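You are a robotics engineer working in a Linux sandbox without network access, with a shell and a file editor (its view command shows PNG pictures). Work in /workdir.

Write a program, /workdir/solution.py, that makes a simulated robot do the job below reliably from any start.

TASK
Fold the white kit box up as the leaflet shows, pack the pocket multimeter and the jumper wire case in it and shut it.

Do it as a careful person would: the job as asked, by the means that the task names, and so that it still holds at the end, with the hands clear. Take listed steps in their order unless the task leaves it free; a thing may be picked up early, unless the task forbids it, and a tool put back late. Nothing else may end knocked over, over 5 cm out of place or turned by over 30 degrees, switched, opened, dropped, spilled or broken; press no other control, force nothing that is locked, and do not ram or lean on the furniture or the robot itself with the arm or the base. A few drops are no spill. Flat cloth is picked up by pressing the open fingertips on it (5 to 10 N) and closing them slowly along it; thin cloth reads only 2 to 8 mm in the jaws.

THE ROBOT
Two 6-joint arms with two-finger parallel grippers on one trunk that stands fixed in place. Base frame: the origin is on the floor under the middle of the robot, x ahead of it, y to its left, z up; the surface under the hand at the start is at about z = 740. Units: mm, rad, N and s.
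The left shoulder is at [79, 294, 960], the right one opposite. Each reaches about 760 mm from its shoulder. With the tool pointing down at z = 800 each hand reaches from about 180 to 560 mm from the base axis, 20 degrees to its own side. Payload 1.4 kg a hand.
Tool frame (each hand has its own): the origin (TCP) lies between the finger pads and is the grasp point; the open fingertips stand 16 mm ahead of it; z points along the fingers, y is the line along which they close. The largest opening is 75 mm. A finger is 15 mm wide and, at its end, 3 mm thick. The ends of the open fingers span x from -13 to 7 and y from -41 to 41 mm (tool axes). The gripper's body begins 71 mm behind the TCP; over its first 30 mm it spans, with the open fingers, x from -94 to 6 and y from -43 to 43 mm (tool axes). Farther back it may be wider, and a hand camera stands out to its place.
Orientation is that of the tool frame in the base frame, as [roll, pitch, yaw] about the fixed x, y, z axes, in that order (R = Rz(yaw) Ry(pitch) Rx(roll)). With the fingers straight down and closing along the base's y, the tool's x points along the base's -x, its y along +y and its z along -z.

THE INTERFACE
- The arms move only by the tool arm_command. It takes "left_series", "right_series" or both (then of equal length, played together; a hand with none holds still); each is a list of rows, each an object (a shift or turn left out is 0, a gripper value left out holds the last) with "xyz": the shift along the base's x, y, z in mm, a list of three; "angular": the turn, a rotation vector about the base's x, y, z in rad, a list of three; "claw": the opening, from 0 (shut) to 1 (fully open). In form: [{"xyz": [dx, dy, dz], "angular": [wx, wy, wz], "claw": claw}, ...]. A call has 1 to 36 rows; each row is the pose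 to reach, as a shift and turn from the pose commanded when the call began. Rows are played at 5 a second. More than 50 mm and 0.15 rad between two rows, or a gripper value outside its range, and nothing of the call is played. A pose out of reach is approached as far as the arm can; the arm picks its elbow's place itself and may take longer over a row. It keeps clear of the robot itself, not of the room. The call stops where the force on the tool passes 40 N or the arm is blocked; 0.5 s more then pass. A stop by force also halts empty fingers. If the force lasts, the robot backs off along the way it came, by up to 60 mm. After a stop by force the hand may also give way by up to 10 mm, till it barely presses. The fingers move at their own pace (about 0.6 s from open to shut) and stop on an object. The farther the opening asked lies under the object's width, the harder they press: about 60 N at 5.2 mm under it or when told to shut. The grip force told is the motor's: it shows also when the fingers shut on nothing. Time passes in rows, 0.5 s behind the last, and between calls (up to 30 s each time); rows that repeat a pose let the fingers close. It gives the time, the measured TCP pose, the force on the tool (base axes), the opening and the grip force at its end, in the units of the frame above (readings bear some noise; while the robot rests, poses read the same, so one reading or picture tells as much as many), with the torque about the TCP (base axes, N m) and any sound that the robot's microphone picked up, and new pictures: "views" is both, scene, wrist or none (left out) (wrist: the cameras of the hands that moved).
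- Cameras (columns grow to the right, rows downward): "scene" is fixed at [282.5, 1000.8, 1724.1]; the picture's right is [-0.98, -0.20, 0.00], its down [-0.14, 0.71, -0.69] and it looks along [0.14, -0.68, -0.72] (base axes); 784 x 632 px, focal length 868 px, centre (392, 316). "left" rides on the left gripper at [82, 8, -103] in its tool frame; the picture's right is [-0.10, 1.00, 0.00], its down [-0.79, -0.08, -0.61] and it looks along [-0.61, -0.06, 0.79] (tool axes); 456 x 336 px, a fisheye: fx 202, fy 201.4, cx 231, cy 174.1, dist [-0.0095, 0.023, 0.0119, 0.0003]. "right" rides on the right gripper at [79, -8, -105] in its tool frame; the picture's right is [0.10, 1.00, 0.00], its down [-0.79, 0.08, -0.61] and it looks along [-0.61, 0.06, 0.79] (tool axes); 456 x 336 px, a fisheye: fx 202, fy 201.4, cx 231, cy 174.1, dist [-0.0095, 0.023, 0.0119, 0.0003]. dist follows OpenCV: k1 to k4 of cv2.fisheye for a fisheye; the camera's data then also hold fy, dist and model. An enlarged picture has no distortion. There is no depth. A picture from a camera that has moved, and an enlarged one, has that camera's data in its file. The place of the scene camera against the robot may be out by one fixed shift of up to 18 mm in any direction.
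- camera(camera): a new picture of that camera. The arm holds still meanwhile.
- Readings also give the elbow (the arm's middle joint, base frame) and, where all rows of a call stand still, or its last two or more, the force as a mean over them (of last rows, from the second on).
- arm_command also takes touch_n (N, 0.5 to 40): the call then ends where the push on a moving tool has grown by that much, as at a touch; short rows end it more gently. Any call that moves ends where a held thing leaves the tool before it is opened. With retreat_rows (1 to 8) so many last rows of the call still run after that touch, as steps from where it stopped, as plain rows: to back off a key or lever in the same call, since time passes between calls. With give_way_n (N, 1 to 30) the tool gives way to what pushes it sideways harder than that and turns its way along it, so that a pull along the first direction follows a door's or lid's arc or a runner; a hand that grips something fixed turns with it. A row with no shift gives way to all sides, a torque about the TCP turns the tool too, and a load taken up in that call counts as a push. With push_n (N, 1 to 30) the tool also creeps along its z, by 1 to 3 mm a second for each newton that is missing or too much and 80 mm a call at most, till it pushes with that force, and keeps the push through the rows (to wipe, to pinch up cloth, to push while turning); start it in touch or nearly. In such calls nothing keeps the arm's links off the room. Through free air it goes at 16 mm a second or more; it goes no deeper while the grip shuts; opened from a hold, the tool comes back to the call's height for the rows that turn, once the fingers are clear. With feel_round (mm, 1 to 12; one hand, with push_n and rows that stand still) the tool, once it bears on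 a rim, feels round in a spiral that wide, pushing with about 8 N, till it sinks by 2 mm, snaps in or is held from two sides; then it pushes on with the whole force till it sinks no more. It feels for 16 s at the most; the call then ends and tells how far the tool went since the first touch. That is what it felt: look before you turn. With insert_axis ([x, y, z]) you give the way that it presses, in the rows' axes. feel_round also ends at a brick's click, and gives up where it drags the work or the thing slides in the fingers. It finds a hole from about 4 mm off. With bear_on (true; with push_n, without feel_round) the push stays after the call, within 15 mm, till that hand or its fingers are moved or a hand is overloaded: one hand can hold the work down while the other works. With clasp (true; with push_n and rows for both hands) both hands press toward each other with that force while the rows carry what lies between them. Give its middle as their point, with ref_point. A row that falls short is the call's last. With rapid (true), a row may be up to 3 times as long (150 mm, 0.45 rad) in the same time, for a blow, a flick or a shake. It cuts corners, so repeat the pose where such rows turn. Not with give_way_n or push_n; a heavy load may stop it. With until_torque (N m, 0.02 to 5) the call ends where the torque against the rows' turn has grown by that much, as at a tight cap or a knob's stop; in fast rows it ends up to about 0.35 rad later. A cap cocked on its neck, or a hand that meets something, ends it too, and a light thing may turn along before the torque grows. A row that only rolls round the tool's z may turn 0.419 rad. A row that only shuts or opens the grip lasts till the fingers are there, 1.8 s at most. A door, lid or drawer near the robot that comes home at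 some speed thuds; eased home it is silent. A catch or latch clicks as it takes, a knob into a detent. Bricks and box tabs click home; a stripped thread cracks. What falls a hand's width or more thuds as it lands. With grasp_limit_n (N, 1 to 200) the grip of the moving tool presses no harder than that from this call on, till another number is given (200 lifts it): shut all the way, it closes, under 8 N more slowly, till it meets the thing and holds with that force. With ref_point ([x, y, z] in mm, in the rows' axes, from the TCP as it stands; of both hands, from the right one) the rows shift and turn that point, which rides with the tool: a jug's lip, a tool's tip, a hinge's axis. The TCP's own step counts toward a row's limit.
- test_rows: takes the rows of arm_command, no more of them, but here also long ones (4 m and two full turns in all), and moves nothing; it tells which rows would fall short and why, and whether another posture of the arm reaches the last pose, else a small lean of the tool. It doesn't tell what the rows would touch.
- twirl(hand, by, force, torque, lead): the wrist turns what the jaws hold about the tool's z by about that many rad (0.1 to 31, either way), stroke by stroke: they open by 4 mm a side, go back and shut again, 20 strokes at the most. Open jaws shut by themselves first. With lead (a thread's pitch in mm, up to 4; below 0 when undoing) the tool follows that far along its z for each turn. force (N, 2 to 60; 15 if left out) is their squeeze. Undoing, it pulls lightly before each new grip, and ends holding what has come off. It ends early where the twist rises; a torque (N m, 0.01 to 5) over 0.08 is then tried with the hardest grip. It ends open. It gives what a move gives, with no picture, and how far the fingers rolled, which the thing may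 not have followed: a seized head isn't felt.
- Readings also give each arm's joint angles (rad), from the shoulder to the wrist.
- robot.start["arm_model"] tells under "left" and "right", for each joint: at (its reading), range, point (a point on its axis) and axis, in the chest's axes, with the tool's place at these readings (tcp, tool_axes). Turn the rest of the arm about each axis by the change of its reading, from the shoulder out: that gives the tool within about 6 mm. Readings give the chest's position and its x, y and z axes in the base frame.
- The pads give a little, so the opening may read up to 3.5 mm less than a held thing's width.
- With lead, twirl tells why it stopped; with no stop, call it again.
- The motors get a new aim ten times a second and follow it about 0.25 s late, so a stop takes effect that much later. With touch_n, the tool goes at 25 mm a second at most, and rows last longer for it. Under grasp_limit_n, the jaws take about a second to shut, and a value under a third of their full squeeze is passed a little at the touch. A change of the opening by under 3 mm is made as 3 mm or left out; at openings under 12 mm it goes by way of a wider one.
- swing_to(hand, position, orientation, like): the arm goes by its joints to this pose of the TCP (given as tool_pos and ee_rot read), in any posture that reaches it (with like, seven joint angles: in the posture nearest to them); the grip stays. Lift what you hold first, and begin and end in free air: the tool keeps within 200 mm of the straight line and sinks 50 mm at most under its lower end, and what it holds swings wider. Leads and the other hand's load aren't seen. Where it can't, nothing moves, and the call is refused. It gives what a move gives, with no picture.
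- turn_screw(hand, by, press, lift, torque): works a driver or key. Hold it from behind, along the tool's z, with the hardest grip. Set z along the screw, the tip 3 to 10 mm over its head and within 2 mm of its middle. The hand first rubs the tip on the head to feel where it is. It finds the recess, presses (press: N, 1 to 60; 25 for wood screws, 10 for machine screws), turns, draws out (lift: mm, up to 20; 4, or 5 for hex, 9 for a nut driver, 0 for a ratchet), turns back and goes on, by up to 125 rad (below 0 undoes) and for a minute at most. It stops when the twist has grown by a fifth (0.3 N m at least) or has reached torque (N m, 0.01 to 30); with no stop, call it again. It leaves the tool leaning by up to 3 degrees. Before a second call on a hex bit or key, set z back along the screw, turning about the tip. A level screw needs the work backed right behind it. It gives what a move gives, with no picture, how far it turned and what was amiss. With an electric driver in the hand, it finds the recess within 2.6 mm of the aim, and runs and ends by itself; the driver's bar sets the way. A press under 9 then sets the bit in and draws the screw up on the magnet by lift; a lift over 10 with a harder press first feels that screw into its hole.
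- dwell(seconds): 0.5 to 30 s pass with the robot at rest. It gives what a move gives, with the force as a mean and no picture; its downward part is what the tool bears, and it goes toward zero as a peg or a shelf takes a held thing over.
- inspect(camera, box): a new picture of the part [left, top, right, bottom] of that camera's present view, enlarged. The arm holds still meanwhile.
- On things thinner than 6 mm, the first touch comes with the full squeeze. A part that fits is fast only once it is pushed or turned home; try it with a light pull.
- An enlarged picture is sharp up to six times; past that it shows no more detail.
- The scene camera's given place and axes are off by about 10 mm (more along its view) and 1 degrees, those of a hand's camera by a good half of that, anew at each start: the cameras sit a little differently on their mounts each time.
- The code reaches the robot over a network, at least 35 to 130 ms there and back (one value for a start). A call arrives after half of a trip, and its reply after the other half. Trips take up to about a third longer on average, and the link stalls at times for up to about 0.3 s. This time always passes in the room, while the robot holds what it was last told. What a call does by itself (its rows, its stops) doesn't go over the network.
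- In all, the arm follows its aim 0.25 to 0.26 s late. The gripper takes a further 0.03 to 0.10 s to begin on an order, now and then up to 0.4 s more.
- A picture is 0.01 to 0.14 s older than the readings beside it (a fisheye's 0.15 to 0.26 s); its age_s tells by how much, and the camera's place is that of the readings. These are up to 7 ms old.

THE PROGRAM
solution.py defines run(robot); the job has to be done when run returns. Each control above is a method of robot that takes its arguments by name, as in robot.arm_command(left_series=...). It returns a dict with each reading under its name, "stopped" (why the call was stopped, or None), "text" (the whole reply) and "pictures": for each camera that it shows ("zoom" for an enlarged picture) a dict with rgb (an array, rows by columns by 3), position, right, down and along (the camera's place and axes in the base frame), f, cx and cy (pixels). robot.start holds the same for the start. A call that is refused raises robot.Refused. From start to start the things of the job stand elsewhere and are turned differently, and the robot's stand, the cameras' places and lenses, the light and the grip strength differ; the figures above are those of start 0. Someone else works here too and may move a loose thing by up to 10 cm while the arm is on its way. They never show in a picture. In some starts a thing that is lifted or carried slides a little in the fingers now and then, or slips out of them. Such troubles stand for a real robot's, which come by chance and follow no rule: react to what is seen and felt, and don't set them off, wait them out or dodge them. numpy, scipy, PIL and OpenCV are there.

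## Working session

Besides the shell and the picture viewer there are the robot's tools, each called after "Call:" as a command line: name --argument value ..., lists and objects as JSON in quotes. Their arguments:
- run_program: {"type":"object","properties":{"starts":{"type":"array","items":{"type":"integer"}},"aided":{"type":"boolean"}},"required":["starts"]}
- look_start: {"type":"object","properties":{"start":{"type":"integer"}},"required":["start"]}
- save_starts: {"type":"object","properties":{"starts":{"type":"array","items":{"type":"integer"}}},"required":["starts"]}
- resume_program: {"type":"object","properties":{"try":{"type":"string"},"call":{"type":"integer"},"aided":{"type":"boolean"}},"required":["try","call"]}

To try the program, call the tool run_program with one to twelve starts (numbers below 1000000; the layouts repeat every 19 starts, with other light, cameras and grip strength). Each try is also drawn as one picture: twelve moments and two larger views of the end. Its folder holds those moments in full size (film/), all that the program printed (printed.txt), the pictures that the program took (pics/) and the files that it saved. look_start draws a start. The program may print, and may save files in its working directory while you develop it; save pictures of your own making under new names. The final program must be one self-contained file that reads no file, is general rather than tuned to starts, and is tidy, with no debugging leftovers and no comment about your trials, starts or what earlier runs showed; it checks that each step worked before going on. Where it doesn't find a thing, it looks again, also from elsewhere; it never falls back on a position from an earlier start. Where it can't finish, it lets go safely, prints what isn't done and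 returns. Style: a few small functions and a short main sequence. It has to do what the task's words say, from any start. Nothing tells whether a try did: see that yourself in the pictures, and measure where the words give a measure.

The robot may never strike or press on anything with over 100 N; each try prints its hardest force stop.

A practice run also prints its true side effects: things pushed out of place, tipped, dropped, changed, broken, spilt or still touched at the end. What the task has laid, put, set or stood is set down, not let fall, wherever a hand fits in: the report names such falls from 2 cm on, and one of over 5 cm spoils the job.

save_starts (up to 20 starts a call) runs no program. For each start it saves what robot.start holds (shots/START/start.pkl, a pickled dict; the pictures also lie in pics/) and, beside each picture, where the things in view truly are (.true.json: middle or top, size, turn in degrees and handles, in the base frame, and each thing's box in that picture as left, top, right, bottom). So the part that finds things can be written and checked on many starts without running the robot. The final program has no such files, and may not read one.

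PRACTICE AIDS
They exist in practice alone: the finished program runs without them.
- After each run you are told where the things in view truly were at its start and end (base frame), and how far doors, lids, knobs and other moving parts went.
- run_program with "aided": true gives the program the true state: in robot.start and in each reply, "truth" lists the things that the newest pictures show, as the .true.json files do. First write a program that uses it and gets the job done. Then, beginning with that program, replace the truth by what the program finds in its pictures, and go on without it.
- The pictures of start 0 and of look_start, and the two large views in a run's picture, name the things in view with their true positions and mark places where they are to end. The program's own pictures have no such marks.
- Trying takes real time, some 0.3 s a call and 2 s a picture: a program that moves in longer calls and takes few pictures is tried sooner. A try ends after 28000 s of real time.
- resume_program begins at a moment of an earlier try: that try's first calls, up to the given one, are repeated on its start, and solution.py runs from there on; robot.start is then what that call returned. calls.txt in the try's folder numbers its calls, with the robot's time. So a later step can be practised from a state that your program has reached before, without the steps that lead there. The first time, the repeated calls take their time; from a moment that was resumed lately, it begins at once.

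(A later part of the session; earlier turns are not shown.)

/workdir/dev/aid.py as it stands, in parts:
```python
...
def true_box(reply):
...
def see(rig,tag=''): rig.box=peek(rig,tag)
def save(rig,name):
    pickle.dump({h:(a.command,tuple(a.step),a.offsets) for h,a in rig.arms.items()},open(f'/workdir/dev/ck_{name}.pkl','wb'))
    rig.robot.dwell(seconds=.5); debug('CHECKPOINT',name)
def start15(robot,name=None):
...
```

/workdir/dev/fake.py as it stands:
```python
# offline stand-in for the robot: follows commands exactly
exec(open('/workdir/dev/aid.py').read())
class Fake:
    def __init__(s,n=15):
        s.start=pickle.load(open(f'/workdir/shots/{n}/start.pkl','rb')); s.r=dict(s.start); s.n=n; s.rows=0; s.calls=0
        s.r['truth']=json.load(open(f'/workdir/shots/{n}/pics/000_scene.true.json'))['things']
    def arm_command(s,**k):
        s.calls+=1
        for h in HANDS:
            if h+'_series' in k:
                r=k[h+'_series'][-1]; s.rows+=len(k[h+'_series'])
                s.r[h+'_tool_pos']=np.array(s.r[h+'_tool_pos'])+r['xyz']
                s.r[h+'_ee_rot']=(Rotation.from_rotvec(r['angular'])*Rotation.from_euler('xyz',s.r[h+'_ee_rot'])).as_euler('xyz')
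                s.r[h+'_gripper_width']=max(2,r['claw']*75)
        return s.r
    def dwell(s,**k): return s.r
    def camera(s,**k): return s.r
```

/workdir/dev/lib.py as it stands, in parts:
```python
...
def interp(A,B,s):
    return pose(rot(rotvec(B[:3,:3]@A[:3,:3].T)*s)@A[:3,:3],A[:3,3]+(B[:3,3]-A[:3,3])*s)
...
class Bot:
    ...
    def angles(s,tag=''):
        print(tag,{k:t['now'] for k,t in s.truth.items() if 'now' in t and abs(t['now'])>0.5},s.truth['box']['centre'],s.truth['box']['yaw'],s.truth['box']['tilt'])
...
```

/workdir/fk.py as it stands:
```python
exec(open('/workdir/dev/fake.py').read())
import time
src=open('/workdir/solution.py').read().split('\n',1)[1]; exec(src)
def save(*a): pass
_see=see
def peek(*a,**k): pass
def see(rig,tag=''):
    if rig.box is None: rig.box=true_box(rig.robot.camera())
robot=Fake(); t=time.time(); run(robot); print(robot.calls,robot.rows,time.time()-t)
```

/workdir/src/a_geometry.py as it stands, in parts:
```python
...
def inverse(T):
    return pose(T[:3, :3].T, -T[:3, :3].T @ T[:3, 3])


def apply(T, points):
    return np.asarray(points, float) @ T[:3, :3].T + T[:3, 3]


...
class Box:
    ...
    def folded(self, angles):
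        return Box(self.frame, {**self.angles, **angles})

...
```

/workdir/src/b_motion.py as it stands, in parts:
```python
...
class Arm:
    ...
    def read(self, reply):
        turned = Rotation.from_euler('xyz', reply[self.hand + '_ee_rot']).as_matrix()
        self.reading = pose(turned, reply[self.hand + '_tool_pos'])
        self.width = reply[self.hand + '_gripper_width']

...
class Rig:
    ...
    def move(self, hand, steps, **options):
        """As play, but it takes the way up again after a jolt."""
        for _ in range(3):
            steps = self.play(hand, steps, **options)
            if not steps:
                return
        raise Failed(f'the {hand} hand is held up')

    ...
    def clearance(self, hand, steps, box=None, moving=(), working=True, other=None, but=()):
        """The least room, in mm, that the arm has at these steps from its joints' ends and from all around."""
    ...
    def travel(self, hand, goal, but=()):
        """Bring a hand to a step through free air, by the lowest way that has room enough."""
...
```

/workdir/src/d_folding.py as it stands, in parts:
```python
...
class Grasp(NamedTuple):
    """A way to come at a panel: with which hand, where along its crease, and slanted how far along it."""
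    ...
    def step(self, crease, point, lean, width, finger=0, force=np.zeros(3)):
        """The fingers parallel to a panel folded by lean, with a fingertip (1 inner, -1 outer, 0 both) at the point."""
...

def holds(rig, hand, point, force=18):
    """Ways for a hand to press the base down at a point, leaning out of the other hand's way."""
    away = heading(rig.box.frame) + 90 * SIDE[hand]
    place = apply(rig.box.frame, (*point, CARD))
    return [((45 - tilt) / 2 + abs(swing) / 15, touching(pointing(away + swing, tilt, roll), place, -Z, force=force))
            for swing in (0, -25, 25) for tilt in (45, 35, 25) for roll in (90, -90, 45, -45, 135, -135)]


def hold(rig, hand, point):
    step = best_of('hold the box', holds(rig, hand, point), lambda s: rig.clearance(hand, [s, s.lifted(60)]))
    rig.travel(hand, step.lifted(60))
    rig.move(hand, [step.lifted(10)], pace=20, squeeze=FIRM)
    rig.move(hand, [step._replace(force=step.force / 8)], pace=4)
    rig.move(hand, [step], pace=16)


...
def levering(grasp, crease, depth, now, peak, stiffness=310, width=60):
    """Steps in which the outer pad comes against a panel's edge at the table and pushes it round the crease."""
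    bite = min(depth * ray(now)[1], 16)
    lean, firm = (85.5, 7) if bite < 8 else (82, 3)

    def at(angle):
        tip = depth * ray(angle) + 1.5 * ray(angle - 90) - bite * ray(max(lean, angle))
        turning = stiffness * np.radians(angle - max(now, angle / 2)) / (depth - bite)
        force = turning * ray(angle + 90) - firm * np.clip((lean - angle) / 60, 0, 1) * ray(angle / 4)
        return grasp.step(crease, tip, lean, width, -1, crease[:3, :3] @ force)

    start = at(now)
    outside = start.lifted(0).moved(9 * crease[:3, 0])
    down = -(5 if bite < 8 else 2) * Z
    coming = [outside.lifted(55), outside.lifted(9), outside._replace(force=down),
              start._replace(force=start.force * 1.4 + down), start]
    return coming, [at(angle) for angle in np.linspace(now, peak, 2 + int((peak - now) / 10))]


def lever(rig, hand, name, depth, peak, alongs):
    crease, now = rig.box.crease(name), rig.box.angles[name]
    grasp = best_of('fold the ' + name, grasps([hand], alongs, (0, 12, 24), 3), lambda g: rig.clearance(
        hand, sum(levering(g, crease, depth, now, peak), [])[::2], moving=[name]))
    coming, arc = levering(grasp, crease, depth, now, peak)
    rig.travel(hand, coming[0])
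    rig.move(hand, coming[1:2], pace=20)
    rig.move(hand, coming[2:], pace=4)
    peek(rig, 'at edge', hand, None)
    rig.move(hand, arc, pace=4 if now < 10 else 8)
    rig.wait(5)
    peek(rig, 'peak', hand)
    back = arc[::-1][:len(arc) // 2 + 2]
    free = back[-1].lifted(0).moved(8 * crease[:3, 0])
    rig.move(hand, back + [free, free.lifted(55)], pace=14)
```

```bash
cd /workdir && cat > solution.py <<'EOF'
exec(open('/workdir/dev/aid.py').read())
def run(robot):
    rig=start15(robot,'parked')
    hold(rig,'right',(0,-45)); save(rig,'held')
    name='left side'; h='left'; a=rig.arms[h]
    for skew in (0.01,-0.01,-10,-24,10):
      for flip in (0,):
        for lean,N in ((86,3),(86,7),(78,5),(95,5)):
            crease=rig.box.crease(name); g=Grasp(h,45,skew); W=60 if lean<90 else 0
            def at(x,z,F): return g.step(crease,np.array([x,z-1.5,0]),lean,W,-1,crease[:3,:3]@np.array([*F,0]))
            if rig.clearance(h,[at(55,0,(0,0))],moving=[name])<0: print(skew,lean,'no room',rig.tightest); continue
            rig.travel(h,at(56,20,(0,0)))
            rig.move(h,[at(56,5,(0,0))],pace=15)
            rig.move(h,[at(54,0,(0,-4)),at(47,0,(-N-2,-4)),at(47,0,(-N,-1))],pace=5)
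            z0=apply(a.pose,a.step.at)[2]-740
            out=[]
            for z in (5,11):
                rig.move(h,[at(47,z,(-N,1))],pace=3)
                b=true_box(robot.camera(camera='scene')); p=apply(inverse(crease)@a.pose,a.step.at)
                out.append(f"x{p[0]:.0f} z{p[1]+1.5:.1f} edge{47*np.sin(np.radians(b.angles[name])):.1f}")
            print(skew,lean,N,f'z0 {z0:.1f}',out,flush=True)
            rig.box=b.folded({name:0})
            rig.move(h,[at(47,20,(0,0))],pace=15)
EOF
```

```text
(no output)
```

Call:
resume_program --try "022_start15" --call 4 --aided true

```text
start 15: the program ran to its end; ended at 150 s after 102 calls; force stops 0; side effects: kit box is still touched; picture: runs/033_start15/film.png
truly, at the start (base frame, mm): white kit box middle [408.0, 105.0, 741.0], turned 5.0 degrees; pocket multimeter middle [339.0, -268.0, 751.0], turned -165.0 degrees; white kit box inside top [408.0, 107.0, 743.0], turned 5.0 degrees; jumper wire case middle [467.0, -211.0, 749.0], turned 131.0 degrees; white kit box inner wall middle [421.0, -53.0, 741.0], turned to 0.0 degrees (shut 90.0, open 0.0); white kit box wall top middle [419.0, -26.0, 741.0], turned to -0.0 degrees (shut 90.0, open 0.0); white kit box left front ear middle [297.0, -12.0, 741.0], turned to -0.0 degrees (shut 90.0, open 0.0); white kit box lid flap middle [383.0, 405.0, 741.0], turned to 0.0 degrees (shut 90.0, open 0.0); white kit box front wall middle [417.0, 0.0, 741.0], turned to -0.0 degrees (shut 90.0, open 0.0); white kit box left lid wing middle [281.0, 304.0, 741.0], turned to 0.0 degrees (shut 90.0, open 0.0); white kit box lid middle [391.0, 310.0, 741.0], turned to 0.0 degrees (shut 90.0, open 0.0); white kit box right front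 ear middle [537.0, 8.0, 741.0], turned to -0.0 degrees (shut 90.0, open 0.0); white kit box left back ear middle [280.0, 200.0, 741.0], turned to 0.0 degrees (shut 90.0, open 0.0); white kit box left side middle [288.0, 95.0, 741.0], turned to 0.0 degrees (shut 90.0, open 0.0); white kit box right lid wing middle [501.0, 322.0, 741.0], turned to 0.0 degrees (shut 90.0, open 0.0); white kit box back wall middle [399.0, 210.0, 741.0], turned to -0.0 degrees (shut 90.0, open 0.0)
truly, at the end (base frame, mm): white kit box middle [409.0, 106.0, 741.0], turned 4.0 degrees; pocket multimeter middle [339.0, -268.0, 751.0], turned -165.0 degrees; white kit box inside top [409.0, 107.0, 743.0], turned 4.0 degrees; jumper wire case middle [467.0, -211.0, 749.0], turned 131.0 degrees; white kit box front wall middle [417.0, 1.0, 741.0], turned to 0.0 degrees (shut 90.0, open 0.0); white kit box left side middle [289.0, 96.0, 741.0], turned to 0.0 degrees (shut 90.0, open 0.0); white kit box left back ear middle [282.0, 201.0, 742.0], turned to 0.1 degrees (shut 90.0, open 0.0); white kit box wall top middle [419.0, -26.0, 742.0], turned to -0.0 degrees (shut 90.0, open 0.0); white kit box inner wall middle [421.0, -53.0, 742.0], turned to -0.0 degrees (shut 90.0, open 0.0); white kit box left front ear middle [298.0, -11.0, 742.0], turned to 0.0 degrees (shut 90.0, open 0.0); white kit box right front ear middle [537.0, 8.0, 742.0], turned to 0.0 degrees (shut 90.0, open 0.0); white kit box right side middle [529.0, 115.0, 741.0], turned to 0.0 degrees (shut 90.0, open 0.0); white kit box back wall middle [401.0, 211.0, 741.0], turned to 0.0 degrees (shut 90.0, open 0.0); white kit box left lid wing middle [284.0, 305.0, 742.0], turned to 0.0 degrees (shut 90.0, open 0.0);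 white kit box right back ear middle [521.0, 219.0, 742.0], turned to 0.0 degrees (shut 90.0, open 0.0); white kit box lid middle [394.0, 310.0, 741.0], turned to -0.0 degrees (shut 90.0, open 0.0)
truly, parts that move: white kit box inner wall turns from 90 (shut) to 0 (open) degrees: 0 at the start, 0 to 0 on the way, -0 at the end; white kit box wall top turns from 90 (shut) to 0 (open) degrees: -0 at the start, -0 to -0 on the way, -0 at the end; white kit box left front ear turns from 90 (shut) to 0 (open) degrees: -0 at the start, -0 to -0 on the way, 0 at the end; white kit box lid flap turns from 90 (shut) to 0 (open) degrees: 0 at the start, 0 to 0 on the way, 0 at the end; white kit box front wall turns from 90 (shut) to 0 (open) degrees: -0 at the start, -0 to -0 on the way, 0 at the end; white kit box left lid wing turns from 90 (shut) to 0 (open) degrees: 0 at the start, 0 to 0 on the way, 0 at the end; white kit box lid turns from 90 (shut) to 0 (open) degrees: 0 at the start, 0 to 0 on the way, -0 at the end; white kit box right front ear turns from 90 (shut) to 0 (open) degrees: -0 at the start, -0 to -0 on the way, 0 at the end
[7.2] start 408,105,4.7 
plan hold the box z[-0.06, 0.7, -0.71] x[-1.0, -0.08, -0.0] 43.9 base
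CHECKPOINT held
0.01 86 no room joints
0.01 86 no room joints
0.01 78 no room joints
0.01 95 no room joints
-0.01 86 3 z0 -0.1 ['x46 z3.8 edge3.3', 'x32 z13.2 edge0.7']
-0.01 86 7 z0 -0.1 ['x45 z3.3 edge3.9', 'x44 z7.9 edge8.7']
-0.01 78 5 z0 0.4 ['x45 z3.9 edge3.0', 'x20 z17.3 edge0.2']
-0.01 95 5 z0 -0.4 ['x48 z3.2 edge3.5', 'x47 z8.5 edge8.0']
-10 86 3 z0 0.0 ['x46 z3.5 edge3.0', 'x29 z14.8 edge0.7']
-10 86 7 z0 0.3 ['x44 z4.3 edge4.1', 'x44 z8.0 edge8.1']
-10 78 5 z0 1.1 ['x45 z4.1 edge2.9', 'x17 z21.0 edge0.2']
-10 95 5 z0 0.3 ['x48 z4.1 edge3.9', 'x35 z8.8 edge0.1']
-24 86 3 z0 0.8 ['x45 z3.3 edge2.4', 'x25 z18.0 edge0.7']
-24 86 7 z0 1.0 ['x43 z3.9 edge2.6', 'x43 z9.7 edge8.3']
-24 78 5 z0 1.9 ['x44 z4.7 edge2.6', 'x18 z22.0 edge0.2']
-24 95 5 z0 0.5 ['x47 z3.6 edge2.8', 'x19 z15.4 edge0.0']
10 86 no room joints
10 86 no room joints
10 78 no room joints
10 95 no room joints
```

```bash
cd /workdir && python - <<'EOF'
s=open('src/d_folding.py').read()
s=s.replace("def holds(rig, hand, point, force=18)","def holds(rig, hand, point, force=23)")
s=s.replace("lean, firm = (85.5, 7) if bite < 8 else (82, 3)","lean, firm = (86, 13) if bite < 10 else (82, 5)")
s=s.replace("firm * np.clip((lean - angle) / 60, 0, 1) * ray(angle / 4)","firm * np.interp(angle, (15, 45, lean), (1, 0.3, 0)) * ray(angle / 4)")
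s=s.replace("turning = stiffness * np.radians(angle - max(now, angle / 2)) / (depth - bite)","turning = stiffness * np.radians(angle - max(now, angle / 2 - 8)) / (depth - bite)")
s=s.replace("start._replace(force=start.force * 1.4 + down), start]","start._replace(force=start.force / 3 + down), start._replace(force=start.force + down), start]")
s=s.replace("down = -(5 if bite < 8 else 2) * Z","down = -(4 if bite < 10 else 2) * Z")
s=s.replace('''    rig.move(hand, coming[2:], pace=4)
''','''    rig.move(hand, coming[2:4], pace=4)
    rig.move(hand, coming[4:], pace=10)
''')
open('src/d_folding.py','w').write(s)
EOF
cat > solution.py <<'EOF'
exec(open('/workdir/dev/aid.py').read())
def run(robot):
    rig=start15(robot,'parked')
    hold(rig,'right',(0,-45)); see(rig,'held')
    for name in ('left side','right side'):
        for k in range(3):
            now=rig.box.angles[name]
            if now>72: break
            lever(rig,'left',name,47,45 if now<12 else 140,(-55,-35,0,35,55)); see(rig,'-->')
            if robot.__class__.__name__=='Fake': rig.box=rig.box.folded({name:20 if now<10 else 80})
    save(rig,'sides')
EOF
python fk.py
```

```text
plan hold the box z[-0.06, 0.7, -0.71] x[-1.0, -0.08, -0.0] 43.9 base
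plan fold the left side left 35 -0.0 37.6 arm
plan fold the left side left 55 -0.0 27.8 arm
plan fold the right side left -55 -0.0 21.3 joints
plan fold the right side left -55 -0.0 22.2 joints
28 374 0.5335690975189209
```

Call:
resume_program --try "022_start15" --call 4 --aided true

```text
start 15: the program ran to its end; ended at 182 s after 62 calls; force stops 0; side effects: kit box is still touched; picture: runs/034_start15/film.png
truly, at the start (base frame, mm): white kit box middle [408.0, 105.0, 741.0], turned 5.0 degrees; pocket multimeter middle [339.0, -268.0, 751.0], turned -165.0 degrees; white kit box inside top [408.0, 107.0, 743.0], turned 5.0 degrees; jumper wire case middle [467.0, -211.0, 749.0], turned 131.0 degrees; white kit box inner wall middle [421.0, -53.0, 741.0], turned to 0.0 degrees (shut 90.0, open 0.0); white kit box wall top middle [419.0, -26.0, 741.0], turned to -0.0 degrees (shut 90.0, open 0.0); white kit box left front ear middle [297.0, -12.0, 741.0], turned to -0.0 degrees (shut 90.0, open 0.0); white kit box lid flap middle [383.0, 405.0, 741.0], turned to 0.0 degrees (shut 90.0, open 0.0); white kit box front wall middle [417.0, 0.0, 741.0], turned to -0.0 degrees (shut 90.0, open 0.0); white kit box left lid wing middle [281.0, 304.0, 741.0], turned to 0.0 degrees (shut 90.0, open 0.0); white kit box lid middle [391.0, 310.0, 741.0], turned to 0.0 degrees (shut 90.0, open 0.0); white kit box right front ear middle [537.0, 8.0, 741.0], turned to -0.0 degrees (shut 90.0, open 0.0); white kit box left back ear middle [280.0, 200.0, 741.0], turned to 0.0 degrees (shut 90.0, open 0.0); white kit box left side middle [288.0, 95.0, 741.0], turned to 0.0 degrees (shut 90.0, open 0.0); white kit box right lid wing middle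 [501.0, 322.0, 741.0], turned to 0.0 degrees (shut 90.0, open 0.0); white kit box back wall middle [399.0, 210.0, 741.0], turned to -0.0 degrees (shut 90.0, open 0.0)
truly, at the end (base frame, mm): white kit box middle [337.0, 63.0, 741.0], turned 28.0 degrees; pocket multimeter middle [339.0, -268.0, 751.0], turned -165.0 degrees; white kit box inside top [336.0, 65.0, 743.0], turned 28.0 degrees; jumper wire case middle [467.0, -211.0, 749.0], turned 131.0 degrees; white kit box front wall middle [387.0, -29.0, 742.0], turned to 0.0 degrees (shut 90.0, open 0.0); white kit box right side middle [443.0, 120.0, 742.0], turned to 0.1 degrees (shut 90.0, open 0.0); white kit box right back ear middle [393.0, 212.0, 742.0], turned to 0.3 degrees (shut 90.0, open 0.0); white kit box right front ear middle [493.0, 26.0, 742.0], turned to 0.1 degrees (shut 90.0, open 0.0); white kit box wall top middle [399.0, -53.0, 742.0], turned to 0.0 degrees (shut 90.0, open 0.0); white kit box inner wall middle [412.0, -76.0, 742.0], turned to 0.0 degrees (shut 90.0, open 0.0); white kit box back wall middle [287.0, 156.0, 742.0], turned to 0.0 degrees (shut 90.0, open 0.0); white kit box right lid wing middle [335.0, 299.0, 742.0], turned to 0.2 degrees (shut 90.0, open 0.0); white kit box left side middle [235.0, 9.0, 756.0], turned to 37.0 degrees (shut 90.0, open 0.0); white kit box left front ear middle [286.0, -86.0, 756.0], turned to -0.0 degrees (shut 90.0, open 0.0); white kit box lid middle [240.0, 244.0, 742.0], turned to -0.0 degrees (shut 90.0, open 0.0); white kit box left back ear middle [186.0, 101.0, 756.0], turned to 0.0 degrees (shut 90.0, open 0.0)
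truly, parts that move: white kit box inner wall turns from 90 (shut) to 0 (open) degrees: 0 at the start, 0 to 0 on the way, 0 at the end; white kit box wall top turns from 90 (shut) to 0 (open) degrees: -0 at the start, -0 to -0 on the way, 0 at the end; white kit box left front ear turns from 90 (shut) to 0 (open) degrees: -0 at the start, -0 to -0 on the way, -0 at the end; white kit box lid flap turns from 90 (shut) to 0 (open) degrees: 0 at the start, 0 to 0 on the way, 0 at the end; white kit box front wall turns from 90 (shut) to 0 (open) degrees: -0 at the start, -0 to 0.2 on the way, 0 at the end; white kit box left lid wing turns from 90 (shut) to 0 (open) degrees: 0 at the start, 0 to 0 on the way, 0 at the end; white kit box lid turns from 90 (shut) to 0 (open) degrees: 0 at the start, -0.1 to 0 on the way, -0 at the end; white kit box right front ear turns from 90 (shut) to 0 (open) degrees: -0 at the start, -0 to 0.1 on the way, 0.1 at the end
[7.2] start 408,105,4.7 
plan hold the box z[-0.06, 0.7, -0.71] x[-1.0, -0.08, -0.0] 43.9 base
[19.3] held 408,105,4.7 
plan fold the left side left 35 -0.0 37.4 arm
[32.6] at edge 408,105,4.7 | l [-79.1 33.5 5.4][-140. 33.5 0.2] e[ 3.9 -1.4 0.7][-0.2 -0.9 0. ] w61.1 F[-13 0 -1]
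[42.7] peak 409,106,4.5 | l [-28.9 18.8 56.4][-87.2 18.3 42. ] e[ 41.6 -15. 13.2][-2.5 -9.9 -0.2] w60.0 F[ 0 -1 -2]
[47.4] --> 409,106,4.5 
plan fold the left side left 35 -0.0 38.1 arm
[55.3] at edge 409,106,4.5 | l [-78.9 34.8 6.1][-139.7 34.7 0.8] e[ 4.1 -0.2 1.3][ 0. -1. 0.1] w61.1 F[-12 0 0]
[65.7] peak 410,106,4.0 ls=3| l [-28.8 20. 56.6][-87.1 19.4 42.4] e[ 41.2 -13.9 13.6][-2.3 -9.7 -0.3] w60.0 F[0 0 0]
[70.4] --> 410,106,4.0 ls=3
plan fold the left side left 35 -0.0 38.8 arm
[78.3] at edge 410,106,4.0 ls=3| l [-78.6 34.3 6.6][-139.4 34.2 1.1] e[ 4.2 -0.7 1.7][ 0. -1.1 0.1] w61.1 F[-12 0 -1]
[88.5] peak 411,106,3.9 ls=49| l [-66. 34.9 38.6][-126.2 34.7 33.2] e[5.6 0.2 2.8][ 0.1 -1.1 0.1] w60.5 F[-6 0 0]
[93.2] --> 411,106,3.8 ls=38
plan fold the right side left -55 -0.0 23.5 joints
STOP stopped in row 12 (left hand): the arm was blocked; the commanded pose []
[112.0] at edge 411,106,3.8 ls=38| l [16.9 63.5 16.9][74.3 60.9 -2. ] e[-63.9 6.7 4.7][ 1.2 14.2 -2.8] w60.5 F[ 4 4 11]
[123.4] peak 338,65,27.6 ls=37| l [112.7 51.9 40.3][163.6 25.9 22. ] e[-56.5 24.7 -5.3][ 5.9 12.4 -3.3] w60.0 F[ 1 -1 0]
[128.5] --> 338,65,27.2 ls=37
plan fold the right side left -55 0.0 18.9 arm
[142.0] at edge 338,65,27.2 ls=37| l [62.4 76.4 3.7][ 4.4 74.9 19.9] e[-77.1 19.5 8.7][ 4.4 11.7 0.6] w60.2 F[4 0 4]
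[152.7] peak 337,64,28.2 ls=37| l [81.9 71.1 30.6][22.8 71.7 41.1] e[-49.9 16.7 -0.4][3.3 6. 0.1] w60.0 F[ 0 -1 0]
[157.3] --> 338,65,27.4 ls=37
plan fold the right side left -55 0.0 19.0 arm
[165.9] at edge 338,65,27.4 ls=37| l [63.4 74.5 3.3][ 5.2 73.3 18.7] e[-76.3 17.6 7.9][ 4.6 10.9 0.4] w60.2 F[2 0 5]
[176.4] peak 336,62,28.7 ls=37| l [83.4 71.6 30.3][24.3 72.5 40.9] e[-49.5 17. -0.6][3.1 6.1 0. ] w60.0 F[-1 0 0]
[181.1] --> 337,63,28.3 ls=37
CHECKPOINT sides
```

```bash
cd /workdir && ls && ls src dev runs | head -120 && wc -l src/* dev/*.py && cat solution.py
```

```text
all_scene.png
dev
fk.py
geo.py
last.sh
m.png
m2.png
mont.py
pics
rect.png
rect.py
rectall.py
runs
shots
solution.py
src
start0
dev:
__pycache__
aid.py
body.py
cal.py
ck_held.pkl
ck_parked.pkl
ck_sides.pkl
collfit.py
collfit2.py
d5.pkl
fake.py
fit0.py
kin.py
lib.py
model.py
old_lever.py
old_nip.py
old_nip2.py
refine.py
scan.py
spheres.pkl
stiff.py
x15.py

runs:
002_start0
003_start15
004_start14
005_start15
006_start15
007_start15
008_start15
009_start15
010_start15
011_start15
012_start15
013_start15
014_start15
015_start15
016_start15
017_start15
018_start15
019_start15
020_start15
021_start15
022_start15
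023_start15
024_start15
025_start15
026_start15
027_start15
028_start15
029_start15
030_start15
031_start15
032_start15
033_start15
034_start15

src:
a_geometry.py
b_motion.py
d_folding.py
  244 src/a_geometry.py
  197 src/b_motion.py
  102 src/d_folding.py
   56 dev/aid.py
   53 dev/body.py
   41 dev/cal.py
   43 dev/collfit.py
   22 dev/collfit2.py
   17 dev/fake.py
   63 dev/fit0.py
   61 dev/kin.py
   60 dev/lib.py
   49 dev/model.py
  152 dev/old_lever.py
  113 dev/old_nip.py
  145 dev/old_nip2.py
   41 dev/refine.py
   21 dev/scan.py
    9 dev/stiff.py
   21 dev/x15.py
 1510 total
exec(open('/workdir/dev/aid.py').read())
def run(robot):
    rig=start15(robot,'parked')
    hold(rig,'right',(0,-45)); see(rig,'held')
    for name in ('left side','right side'):
        for k in range(3):
            now=rig.box.angles[name]
            if now>72: break
            lever(rig,'left',name,47,45 if now<12 else 140,(-55,-35,0,35,55)); see(rig,'-->')
            if robot.__class__.__name__=='Fake': rig.box=rig.box.folded({name:20 if now<10 else 80})
    save(rig,'sides')
```

```bash
cd /workdir && cat src/a_geometry.py
```

```text
import itertools
import re
from typing import NamedTuple

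import cv2
import numpy as np
from scipy.ndimage import map_coordinates
from scipy.optimize import least_squares
from scipy.spatial.distance import cdist
from scipy.spatial.transform import Rotation

X, Y, Z = np.eye(3)
TABLE = 740.0
HANDS = ('left', 'right')


class Failed(Exception):
    """A step did not work."""


# ---------------------------------------------------------------- poses

def unit(v):
    return np.asarray(v, float) / np.linalg.norm(v)


def cross(a, b):
    return np.array([a[1] * b[2] - a[2] * b[1], a[2] * b[0] - a[0] * b[2], a[0] * b[1] - a[1] * b[0]])


def rotation(vector):
    return cv2.Rodrigues(np.asarray(vector, float))[0]


def rotvec(matrix):
    return Rotation.from_matrix(matrix).as_rotvec()


def pose(axes=np.eye(3), place=(0, 0, 0)):
    T = np.eye(4)
    T[:3, :3], T[:3, 3] = axes, place
    return T


def inverse(T):
    return pose(T[:3, :3].T, -T[:3, :3].T @ T[:3, 3])


def apply(T, points):
    return np.asarray(points, float) @ T[:3, :3].T + T[:3, 3]


def shift(*offset):
    return pose(place=offset)


def turn(axis, degrees, about=(0, 0, 0)):
    R = rotation(np.radians(degrees) * np.asarray(axis, float))
    return pose(R, about - R @ about)


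def on_table(x, y, yaw):
    return shift(x, y, TABLE) @ turn(Z, yaw)


def heading(T):
    return np.degrees(np.arctan2(T[1, 0], T[0, 0]))


def blend(A, B, share):
    turned = rotation(rotvec(B[:3, :3] @ A[:3, :3].T) * share)
    return pose(turned @ A[:3, :3], A[:3, 3] + (B[:3, 3] - A[:3, 3]) * share)


def ray(degrees):
    return np.array([np.cos(np.radians(degrees)), np.sin(np.radians(degrees)), 0])


# ---------------------------------------------------------------- the arms

SIDE = {'left': 1, 'right': -1}
UPPER_ARM, FOREARM, FOREARM_BEND, WRIST_LINK, HAND_LENGTH, HAND_OFFSET = 264.0, 252.2, 0.2402, 74.1, 166.0, 44.5
JOINT_RANGE = np.array([[-2.58, 3.01], [-1.53, 2.05], [0.45, 3.05], [-1.535, 1.535], [0.04, 3.10], [-2.05, 2.05]])
JOINT_STIFFNESS = np.array([70, 70, 70, 10, 10, 10]) * 1e3  # N mm per rad
TIP = np.array([-1.5, 0, 16])  # between the fingertips, in the tool frame
WIDEST = 75.0
FIRM = 55  # a limit on the squeeze that lets the gripper use its whole strength, in N


def shoulder(hand):
    return np.array([60, 300 * SIDE[hand], 960.0])


def joints_for(hand, T):
    """Joint angles for a tool pose. The elbow is stretched, and so out of its range, where the pose is too far."""
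    x, z = T[:3, 0], T[:3, 2]
    wrist = T[:3, 3] - HAND_LENGTH * z - HAND_OFFSET * x - shoulder(hand)
    outward = unit(wrist * (1, 1, 0))
    across = cross(Z, outward)
    link = unit(z - (z @ across) * across)
    fore = wrist - WRIST_LINK * link
    reach, height = fore @ outward - 20, fore[2]
    cosine = (reach ** 2 + height ** 2 - UPPER_ARM ** 2 - FOREARM ** 2) / (2 * UPPER_ARM * FOREARM)
    elbow = np.arccos(np.clip(cosine, -1, 1))
    lift = np.arctan2(reach, height) - np.arctan2(FOREARM * np.sin(elbow), UPPER_ARM + FOREARM * np.cos(elbow))
    pitch = np.arctan2(link @ outward, link[2]) % (2 * np.pi)
    x0 = cross(across, link)
    return np.array([-SIDE[hand] * np.arctan2(outward[1], outward[0]), lift, elbow + FOREARM_BEND,
                     pitch - lift - elbow - FOREARM_BEND, np.pi / 2 + SIDE[hand] * np.arcsin(z @ across),
                     -SIDE[hand] * np.arctan2(x @ cross(z, x0), x @ x0)])


def chain(hand, q):
    """The tool pose at these joint angles, with the joints' axes and a point on each."""
    side = SIDE[hand]
    outward = np.array([np.cos(q[0]), -side * np.sin(q[0]), 0])
    across = cross(Z, outward)
    upper, fore, link = (outward * np.sin(a) + Z * np.cos(a) for a in (q[1], q[1] + q[2] - FOREARM_BEND, q[1:4].sum()))
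    points = shoulder(hand) + np.cumsum(
        [0 * Z, 20 * outward, UPPER_ARM * upper, FOREARM * fore, WRIST_LINK * link, 0 * Z], 0)
    z = link * np.sin(q[4]) - side * across * np.cos(q[4])
    x0 = cross(across, link)
    x = x0 * np.cos(q[5]) - side * cross(z, x0) * np.sin(q[5])
    T = pose(np.array([x, cross(z, x), z]).T, points[5] + HAND_LENGTH * z + HAND_OFFSET * x)
    return T, np.array([-side * Z, across, across, across, -side * x0, -side * z]), points


FINGER_BALLS = np.array([(x, radius, z, radius) for z, radius, xs in (
    (14.4, 1.6, (-7, -1.5, 4)), (6, 2.6, (-11, -4, 3)), (-3, 3.6, (-16, -7, 2.5)), (-14, 4.8, (-23, -11, 1)),
    (-27, 6.2, (-32, -16, 0)), (-42, 8, (-50, -25, -2)), (-58, 11, (-85, -65, -45, -25, -4))) for x in xs])
HAND_BALLS = np.array([(x, y, -80, 10) for x in (-85, -58, -31, -4) for y in (-34, 0, 34)]
                      + [(-44.5, 0, z, 31) for z in (-112, -140, -170)] + [(-82, 0, -100, 15), (92, 0, -115, 25)]
                      + [(x, 0, -115, 10) for x in (0, 25, 50)])
FINGERTIP_BALLS = 24  # so many of the first balls are the part of the fingers that works on things
GRIPPER_BALLS = 2 * len(FINGER_BALLS) + len(HAND_BALLS)


def arm_balls(hand, q, width):
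    """The arm as balls (x, y, z, radius), from the fingertips to the shoulder."""
    T, axes, points = chain(hand, q)
    finger = FINGER_BALLS + (0, width / 2, 0, 0)
    balls = np.vstack([np.hstack([finger, finger * (1, -1, 1, 1)]).reshape(-1, 4), HAND_BALLS])
    balls[:, :3] = apply(T, balls[:, :3])
    motor = SIDE[hand] * axes[4]
    links = [(*points[4] + 42 * motor, 33), (*points[4] + 65 * motor, 33),
             (*(points[3] + points[4]) / 2 + 38 * motor, 30), (*points[3], 40), (*points[2], 50)]
    links += [(*points[3] + (points[2] - points[3]) * s, 36) for s in (0.16, 0.32, 0.48, 0.64, 0.8)]
    links += [(*points[2] + (points[1] - points[2]) * s, 38) for s in (0.2, 0.4, 0.6)]
    return np.vstack([balls, links])


class Block(NamedTuple):
    name: str
    frame: np.ndarray
    low: tuple
    high: tuple

    def gaps(self, balls):
        local = (balls[:, :3] - self.frame[:3, 3]) @ self.frame[:3, :3]
        beyond = np.maximum(self.low - local, local - self.high)
        return np.linalg.norm(np.maximum(beyond, 0), axis=1) + np.minimum(beyond.max(1), 0) - balls[:, 3]


STAND = (Block('beam', pose(), (-110, -430, 845), (140, 430, 893)), Block('pole', pose(), (-90, -40, 0), (-10, 40, 1800)))
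TABLE_TOP = Block('table', pose(), (0, -2000, 0), (2000, 2000, TABLE))


# ---------------------------------------------------------------- the box
# Its frame lies under the middle of the base: y points to the lid, x to the right side.

CARD = 3.0


def mirrored(outline):
    return [(-x, y) for x, y in outline[::-1]]


def symmetric(half):
    return half + mirrored(half)


class Panel(NamedTuple):
    parent: str
    axis: tuple
    pivot: tuple
    outline: list


SIDE_WALL = [(96.6, -78.2), (143.5, -78.2), (143.5, 78.2), (96.6, 78.2)]
FRONT_EAR = [(98.8, -78.2), (98.8, -137.1), (131.0, -137.1), (141.4, -116.5), (141.4, -78.2)]
BACK_EAR = [(99.5, 78.2), (141.5, 78.2), (141.5, 112.7), (131.2, 132.4), (99.5, 132.4)]
WING = [(91.8, 134.8), (98.3, 136), (106.7, 141.2), (113.6, 149), (122.4, 163.3), (129.9, 178.5), (129.9, 259.9),
        (91.8, 275.3)]
SLOT = [(34.7, -76.8), (70.9, -76.8), (70.9, -72.5), (34.7, -72.5)]
PANELS = {
    'base': Panel(None, None, None, symmetric([(96.6, -81.6), (96.6, 81.6)])),
    'right side': Panel('base', -Y, (96.6, 0), SIDE_WALL),
    'left side': Panel('base', Y, (-96.6, 0), mirrored(SIDE_WALL)),
    'right front ear': Panel('right side', -X, (96.6, -78.2), FRONT_EAR),
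    'left front ear': Panel('left side', -X, (-96.6, -78.2), mirrored(FRONT_EAR)),
    'right back ear': Panel('right side', X, (96.6, 78.2), BACK_EAR),
    'left back ear': Panel('left side', X, (-96.6, 78.2), mirrored(BACK_EAR)),
    'front wall': Panel('base', -X, (0, -81.6), symmetric([(97, -128.5), (97, -81.6)])),
    'wall top': Panel('front wall', -X, (0, -128.5), symmetric([(93, -135.3), (93, -128.5)])),
    'inner wall': Panel('wall top', -X, (0, -135.3), symmetric(
        [(35.5, -179), (37, -182), (69, -182), (70.5, -179), (89.7, -179), (92.8, -135.3)])),
    'back wall': Panel('base', X, (0, 81.6), symmetric([(96.4, 81.6), (96.4, 128.7)])),
    'lid': Panel('back wall', X, (0, 128.7), symmetric([(92.5, 128.7), (92.5, 281.7)])),
    'right lid wing': Panel('lid', -Y, (91.8, 281.7), WING),
    'left lid wing': Panel('lid', Y, (-91.8, 281.7), mirrored(WING)),
    'lid flap': Panel('lid', X, (0, 281.7), symmetric([(86.5, 281.7), (75, 320)])),
}


class Box:
    """Where the box lies and how far each crease is folded, in degrees."""

    def __init__(self, frame, angles=None):
        self.frame = frame
        self.angles = {**dict.fromkeys(list(PANELS)[1:], 0.0), **(angles or {})}
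        self.frames = {'base': frame}
        for name, angle in self.angles.items():
            panel = PANELS[name]
            self.frames[name] = self.frames[panel.parent] @ turn(panel.axis, angle, np.r_[panel.pivot, CARD / 2])

    def folded(self, angles):
        return Box(self.frame, {**self.angles, **angles})

    def crease(self, name):
        """A crease's frame: x runs out along the unfolded panel, y is the way it folds, z is its axis."""
        panel = PANELS[name]
        return self.frames[panel.parent] @ pose(np.array([cross(Z, panel.axis), Z, panel.axis]).T,
                                                (*panel.pivot, CARD / 2))

    def blocks(self, moving=()):
        """The panels as obstacles, but for the moving ones and what hangs on them."""
        left_out, blocks = set(moving), []
        for name, panel in PANELS.items():
            if name in left_out or panel.parent in left_out:
                left_out.add(name)
            else:
                blocks.append(Block(name, self.frames[name], (*np.min(panel.outline, 0), 0),
                                    (*np.max(panel.outline, 0), CARD)))
        return blocks
```

```bash
cd /workdir && cat src/b_motion.py
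```

```text
# ---------------------------------------------------------------- moving

class Step(NamedTuple):
    """Where a hand is truly to be, how wide open, and with what force it is to push there."""
    pose: np.ndarray
    width: float
    force: np.ndarray = np.zeros(3)
    at: np.ndarray = TIP

    def moved(self, offset):
        return self._replace(pose=shift(*offset) @ self.pose)

    def lifted(self, height):
        return Step(shift(0, 0, height) @ self.pose, self.width, at=self.at)

    def back(self, distance):
        return Step(self.pose @ shift(0, 0, -distance), self.width)

    def toward(self, other, share):
        return Step(blend(self.pose, other.pose, share),
                    *(a + (b - a) * share for a, b in zip(self[1:], other[1:])))


def parked(hand):
    return Step(chain(hand, np.array([-0.6, 0.0, 1.55, 1.3, np.pi / 2, 0]))[0], WIDEST)


def stride(A, B, pace):
    """How many rows it takes from one pose to the next at so many mm a row."""
    angle = np.linalg.norm(rotvec(B[:3, :3] @ A[:3, :3].T))
    return max(np.linalg.norm(B[:3, 3] - A[:3, 3]), 310 * angle) / pace


class Arm:
    def __init__(self, hand, reply):
        self.hand = hand
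        self.offsets = np.zeros(6)  # true joint angles less those read
        self.read(reply)
        self.command = self.reading
        self.step = Step(self.reading, WIDEST)

    def read(self, reply):
        turned = Rotation.from_euler('xyz', reply[self.hand + '_ee_rot']).as_matrix()
        self.reading = pose(turned, reply[self.hand + '_tool_pos'])
        self.width = reply[self.hand + '_gripper_width']

    @property
    def pose(self):
        return chain(self.hand, joints_for(self.hand, self.reading) + self.offsets)[0]

    def aim(self, step):
        """The joint angles to command so that the soft arm rests at the step's pose under the step's force."""
        q = joints_for(self.hand, step.pose)
        T, axes, points = chain(self.hand, q)
        torques = np.cross(axes, apply(T, step.at) - points) @ step.force
        return q - self.offsets + torques / JOINT_STIFFNESS

    def command_for(self, step):
        return chain(self.hand, self.aim(step))[0]


class Rig:
    """The robot's two arms and what they must keep clear of."""

    def __init__(self, robot):
        self.robot = robot
        self.arms = {hand: Arm(hand, robot.start) for hand in HANDS}
        self.box = None
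        self.things = {}

    def note(self, reply):
        for arm in self.arms.values():
            arm.read(reply)
        self.reply = reply
        return reply

    def wait(self, seconds):
        self.note(self.robot.dwell(seconds=seconds))

    def play(self, hand, steps, pace=10, rest=0, squeeze=None):
        """Lead a hand through the steps at so many mm a row. Returns what a stop has left of them."""
        arm, rows = self.arms[hand], []
        last, command = arm.step, arm.command
        for step in steps:
            count = int(max(stride(last.pose, step.pose, pace), stride(command, arm.command_for(step), pace))) + 1
            for i in range(count):
                between = last.toward(step, (i + 1) / count)
                aim = arm.command_for(between)
                parts = int(stride(command, aim, 45)) + 1
                rows += [(blend(command, aim, (k + 1) / parts), between) for k in range(parts)]
                command = aim
            last = step
        rows += rows[-1:] * rest
        options = {'grasp_limit_n': squeeze} if squeeze else {}
        for first in range(0, len(rows), 36):
            part = rows[first:first + 36]
            series = [{'xyz': (T[:3, 3] - arm.command[:3, 3]).tolist(),
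                       'angular': rotvec(T[:3, :3] @ arm.command[:3, :3].T).tolist(),
                       'claw': float(np.clip(step.width / WIDEST, 0, 1))} for T, step in part]
            reply = self.note(self.robot.arm_command(**{hand + '_series': series}, **options))
            arm.command, arm.step = part[-1]
            if reply['stopped'] or 'out of reach' in reply['text']:
                debug('STOP', (reply['stopped'] or '')[:70], [l for l in reply['text'].split('\n') if 'reach' in l])
                row = re.search(r'row (\d+)', reply['stopped'] or '')
                left = [step for _, step in rows[first + (min(int(row[1]), len(part)) - 1 if row else 0):]]
                arm.command, arm.step = arm.reading, Step(arm.pose, left[0].width)
                return left
        return []

    def move(self, hand, steps, **options):
        """As play, but it takes the way up again after a jolt."""
        for _ in range(3):
            steps = self.play(hand, steps, **options)
            if not steps:
                return
        raise Failed(f'the {hand} hand is held up')

    def grip(self, hand, width, squeeze=FIRM):
        self.move(hand, [self.arms[hand].step._replace(width=width)], rest=2, squeeze=squeeze)
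        return self.arms[hand].width

    def clearance(self, hand, steps, box=None, moving=(), working=True, other=None, but=()):
        """The least room, in mm, that the arm has at these steps from its joints' ends and from all around."""
        arm, mate = self.arms[hand], self.arms[HANDS[hand == 'left']]
        other = other or mate.step
        mates = [arm_balls(mate.hand, q, other.width) for q in (joints_for(mate.hand, other.pose), mate.aim(other))]
        postures = [(joints_for(hand, step.pose), arm.aim(step), step.width) for step in steps]
        angles = np.array([q for true, aim, _ in postures for q in (true, aim)])
        room = {'joints': 150 * np.minimum(angles - JOINT_RANGE[:, 0], JOINT_RANGE[:, 1] - angles).min()}
        if room['joints'] > -10:
            true, aimed = (np.array([arm_balls(hand, p[k], p[2]) for p in postures]) for k in (0, 1))
            bulk = true[:, FINGERTIP_BALLS if working else 0:].reshape(-1, 4)
            for balls, theirs in zip((true, aimed), mates):
                balls, theirs = balls[:, FINGERTIP_BALLS:].reshape(-1, 4), theirs[FINGERTIP_BALLS:]
                apart = cdist(balls[:, :3], theirs[:, :3]) - balls[:, 3:] - theirs[:, 3]
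                room['arm'] = min(room.get('arm', 99), apart.min() - 8)
                room['stand'] = min(room.get('stand', 99), *(block.gaps(balls).min() - 12 for block in STAND))
            for block in [TABLE_TOP] + (box or self.box).blocks(moving):
                room[block.name] = 2 * block.gaps(bulk).min()
            for name, block in self.things.items():
                if name not in but:
                    room[name] = block.gaps(true.reshape(-1, 4)).min() - 8
        self.tightest = min(room, key=room.get)
        return room[self.tightest]

    def travel(self, hand, goal, but=()):
        """Bring a hand to a step through free air, by the lowest way that has room enough."""
        start = self.arms[hand].step._replace(force=np.zeros(3))
        ends = min(self.clearance(hand, [start, goal], working=False, but=but), 16)
        home = joints_for(hand, parked(hand).pose)
        ways = []
        for lift, homeward in itertools.product((0, 50, 100, 150), (0, 0.3, 0.6, 1)):
            a, b = (joints_for(hand, step.moved(lift * Z).pose) for step in (start, goal))
            middle = (a + b) / 2 * (1 - homeward) + home * homeward
            arc = [a + (middle - a) * s for s in np.arange(6) / 6] + [middle + (b - middle) * s for s in np.arange(7) / 6]
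            way = [Step(chain(hand, q)[0], goal.width) for q in arc]
            way = [start.moved(lift / 2 * Z)] + way + [goal.moved(lift / 2 * Z), goal]
            ways.append((lift + 200 * homeward, way))
        best = None
        for _, way in sorted(ways, key=lambda w: w[0]):
            room = self.clearance(hand, way, working=False, but=but)
            if best is None or room > best[0]:
                best = room, way, self.tightest
            if room > ends - 2:
                break
        if best[0] < 5: debug('travel', hand, best[0], best[2])
        self.move(hand, thinned([start] + best[1], 40), pace=42)

    def park(self, hand):
        if stride(self.arms[hand].step.pose, parked(hand).pose, 10) > 1:
            self.travel(hand, parked(hand))


def thinned(steps, pace):
    """The steps after the first, without those that lie less than a row apart."""
    kept = steps[:1]
    for step, following in zip(steps[1:], steps[2:]):
        if stride(kept[-1].pose, following.pose, pace) > 1:
            kept.append(step)
    return kept[1:] + steps[-1:]


def best_of(what, options, room_of):
    """The option that leaves the most room, less what it costs. Options are pairs of cost and choice."""
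    best = (-np.inf, None, None)
    for cost, option in sorted(options, key=lambda pair: pair[0]):
        if 20 - cost <= best[0]:
            break
        room = min(room_of(option), 20)
        if room - cost > best[0]:
            best = room - cost, room, option
    debug('plan', what, describe(best[2]), room_of(best[2]), RIG[0].tightest)
    if best[1] < -2:
        raise Failed(f'no room to {what}')
    return best[2]
```

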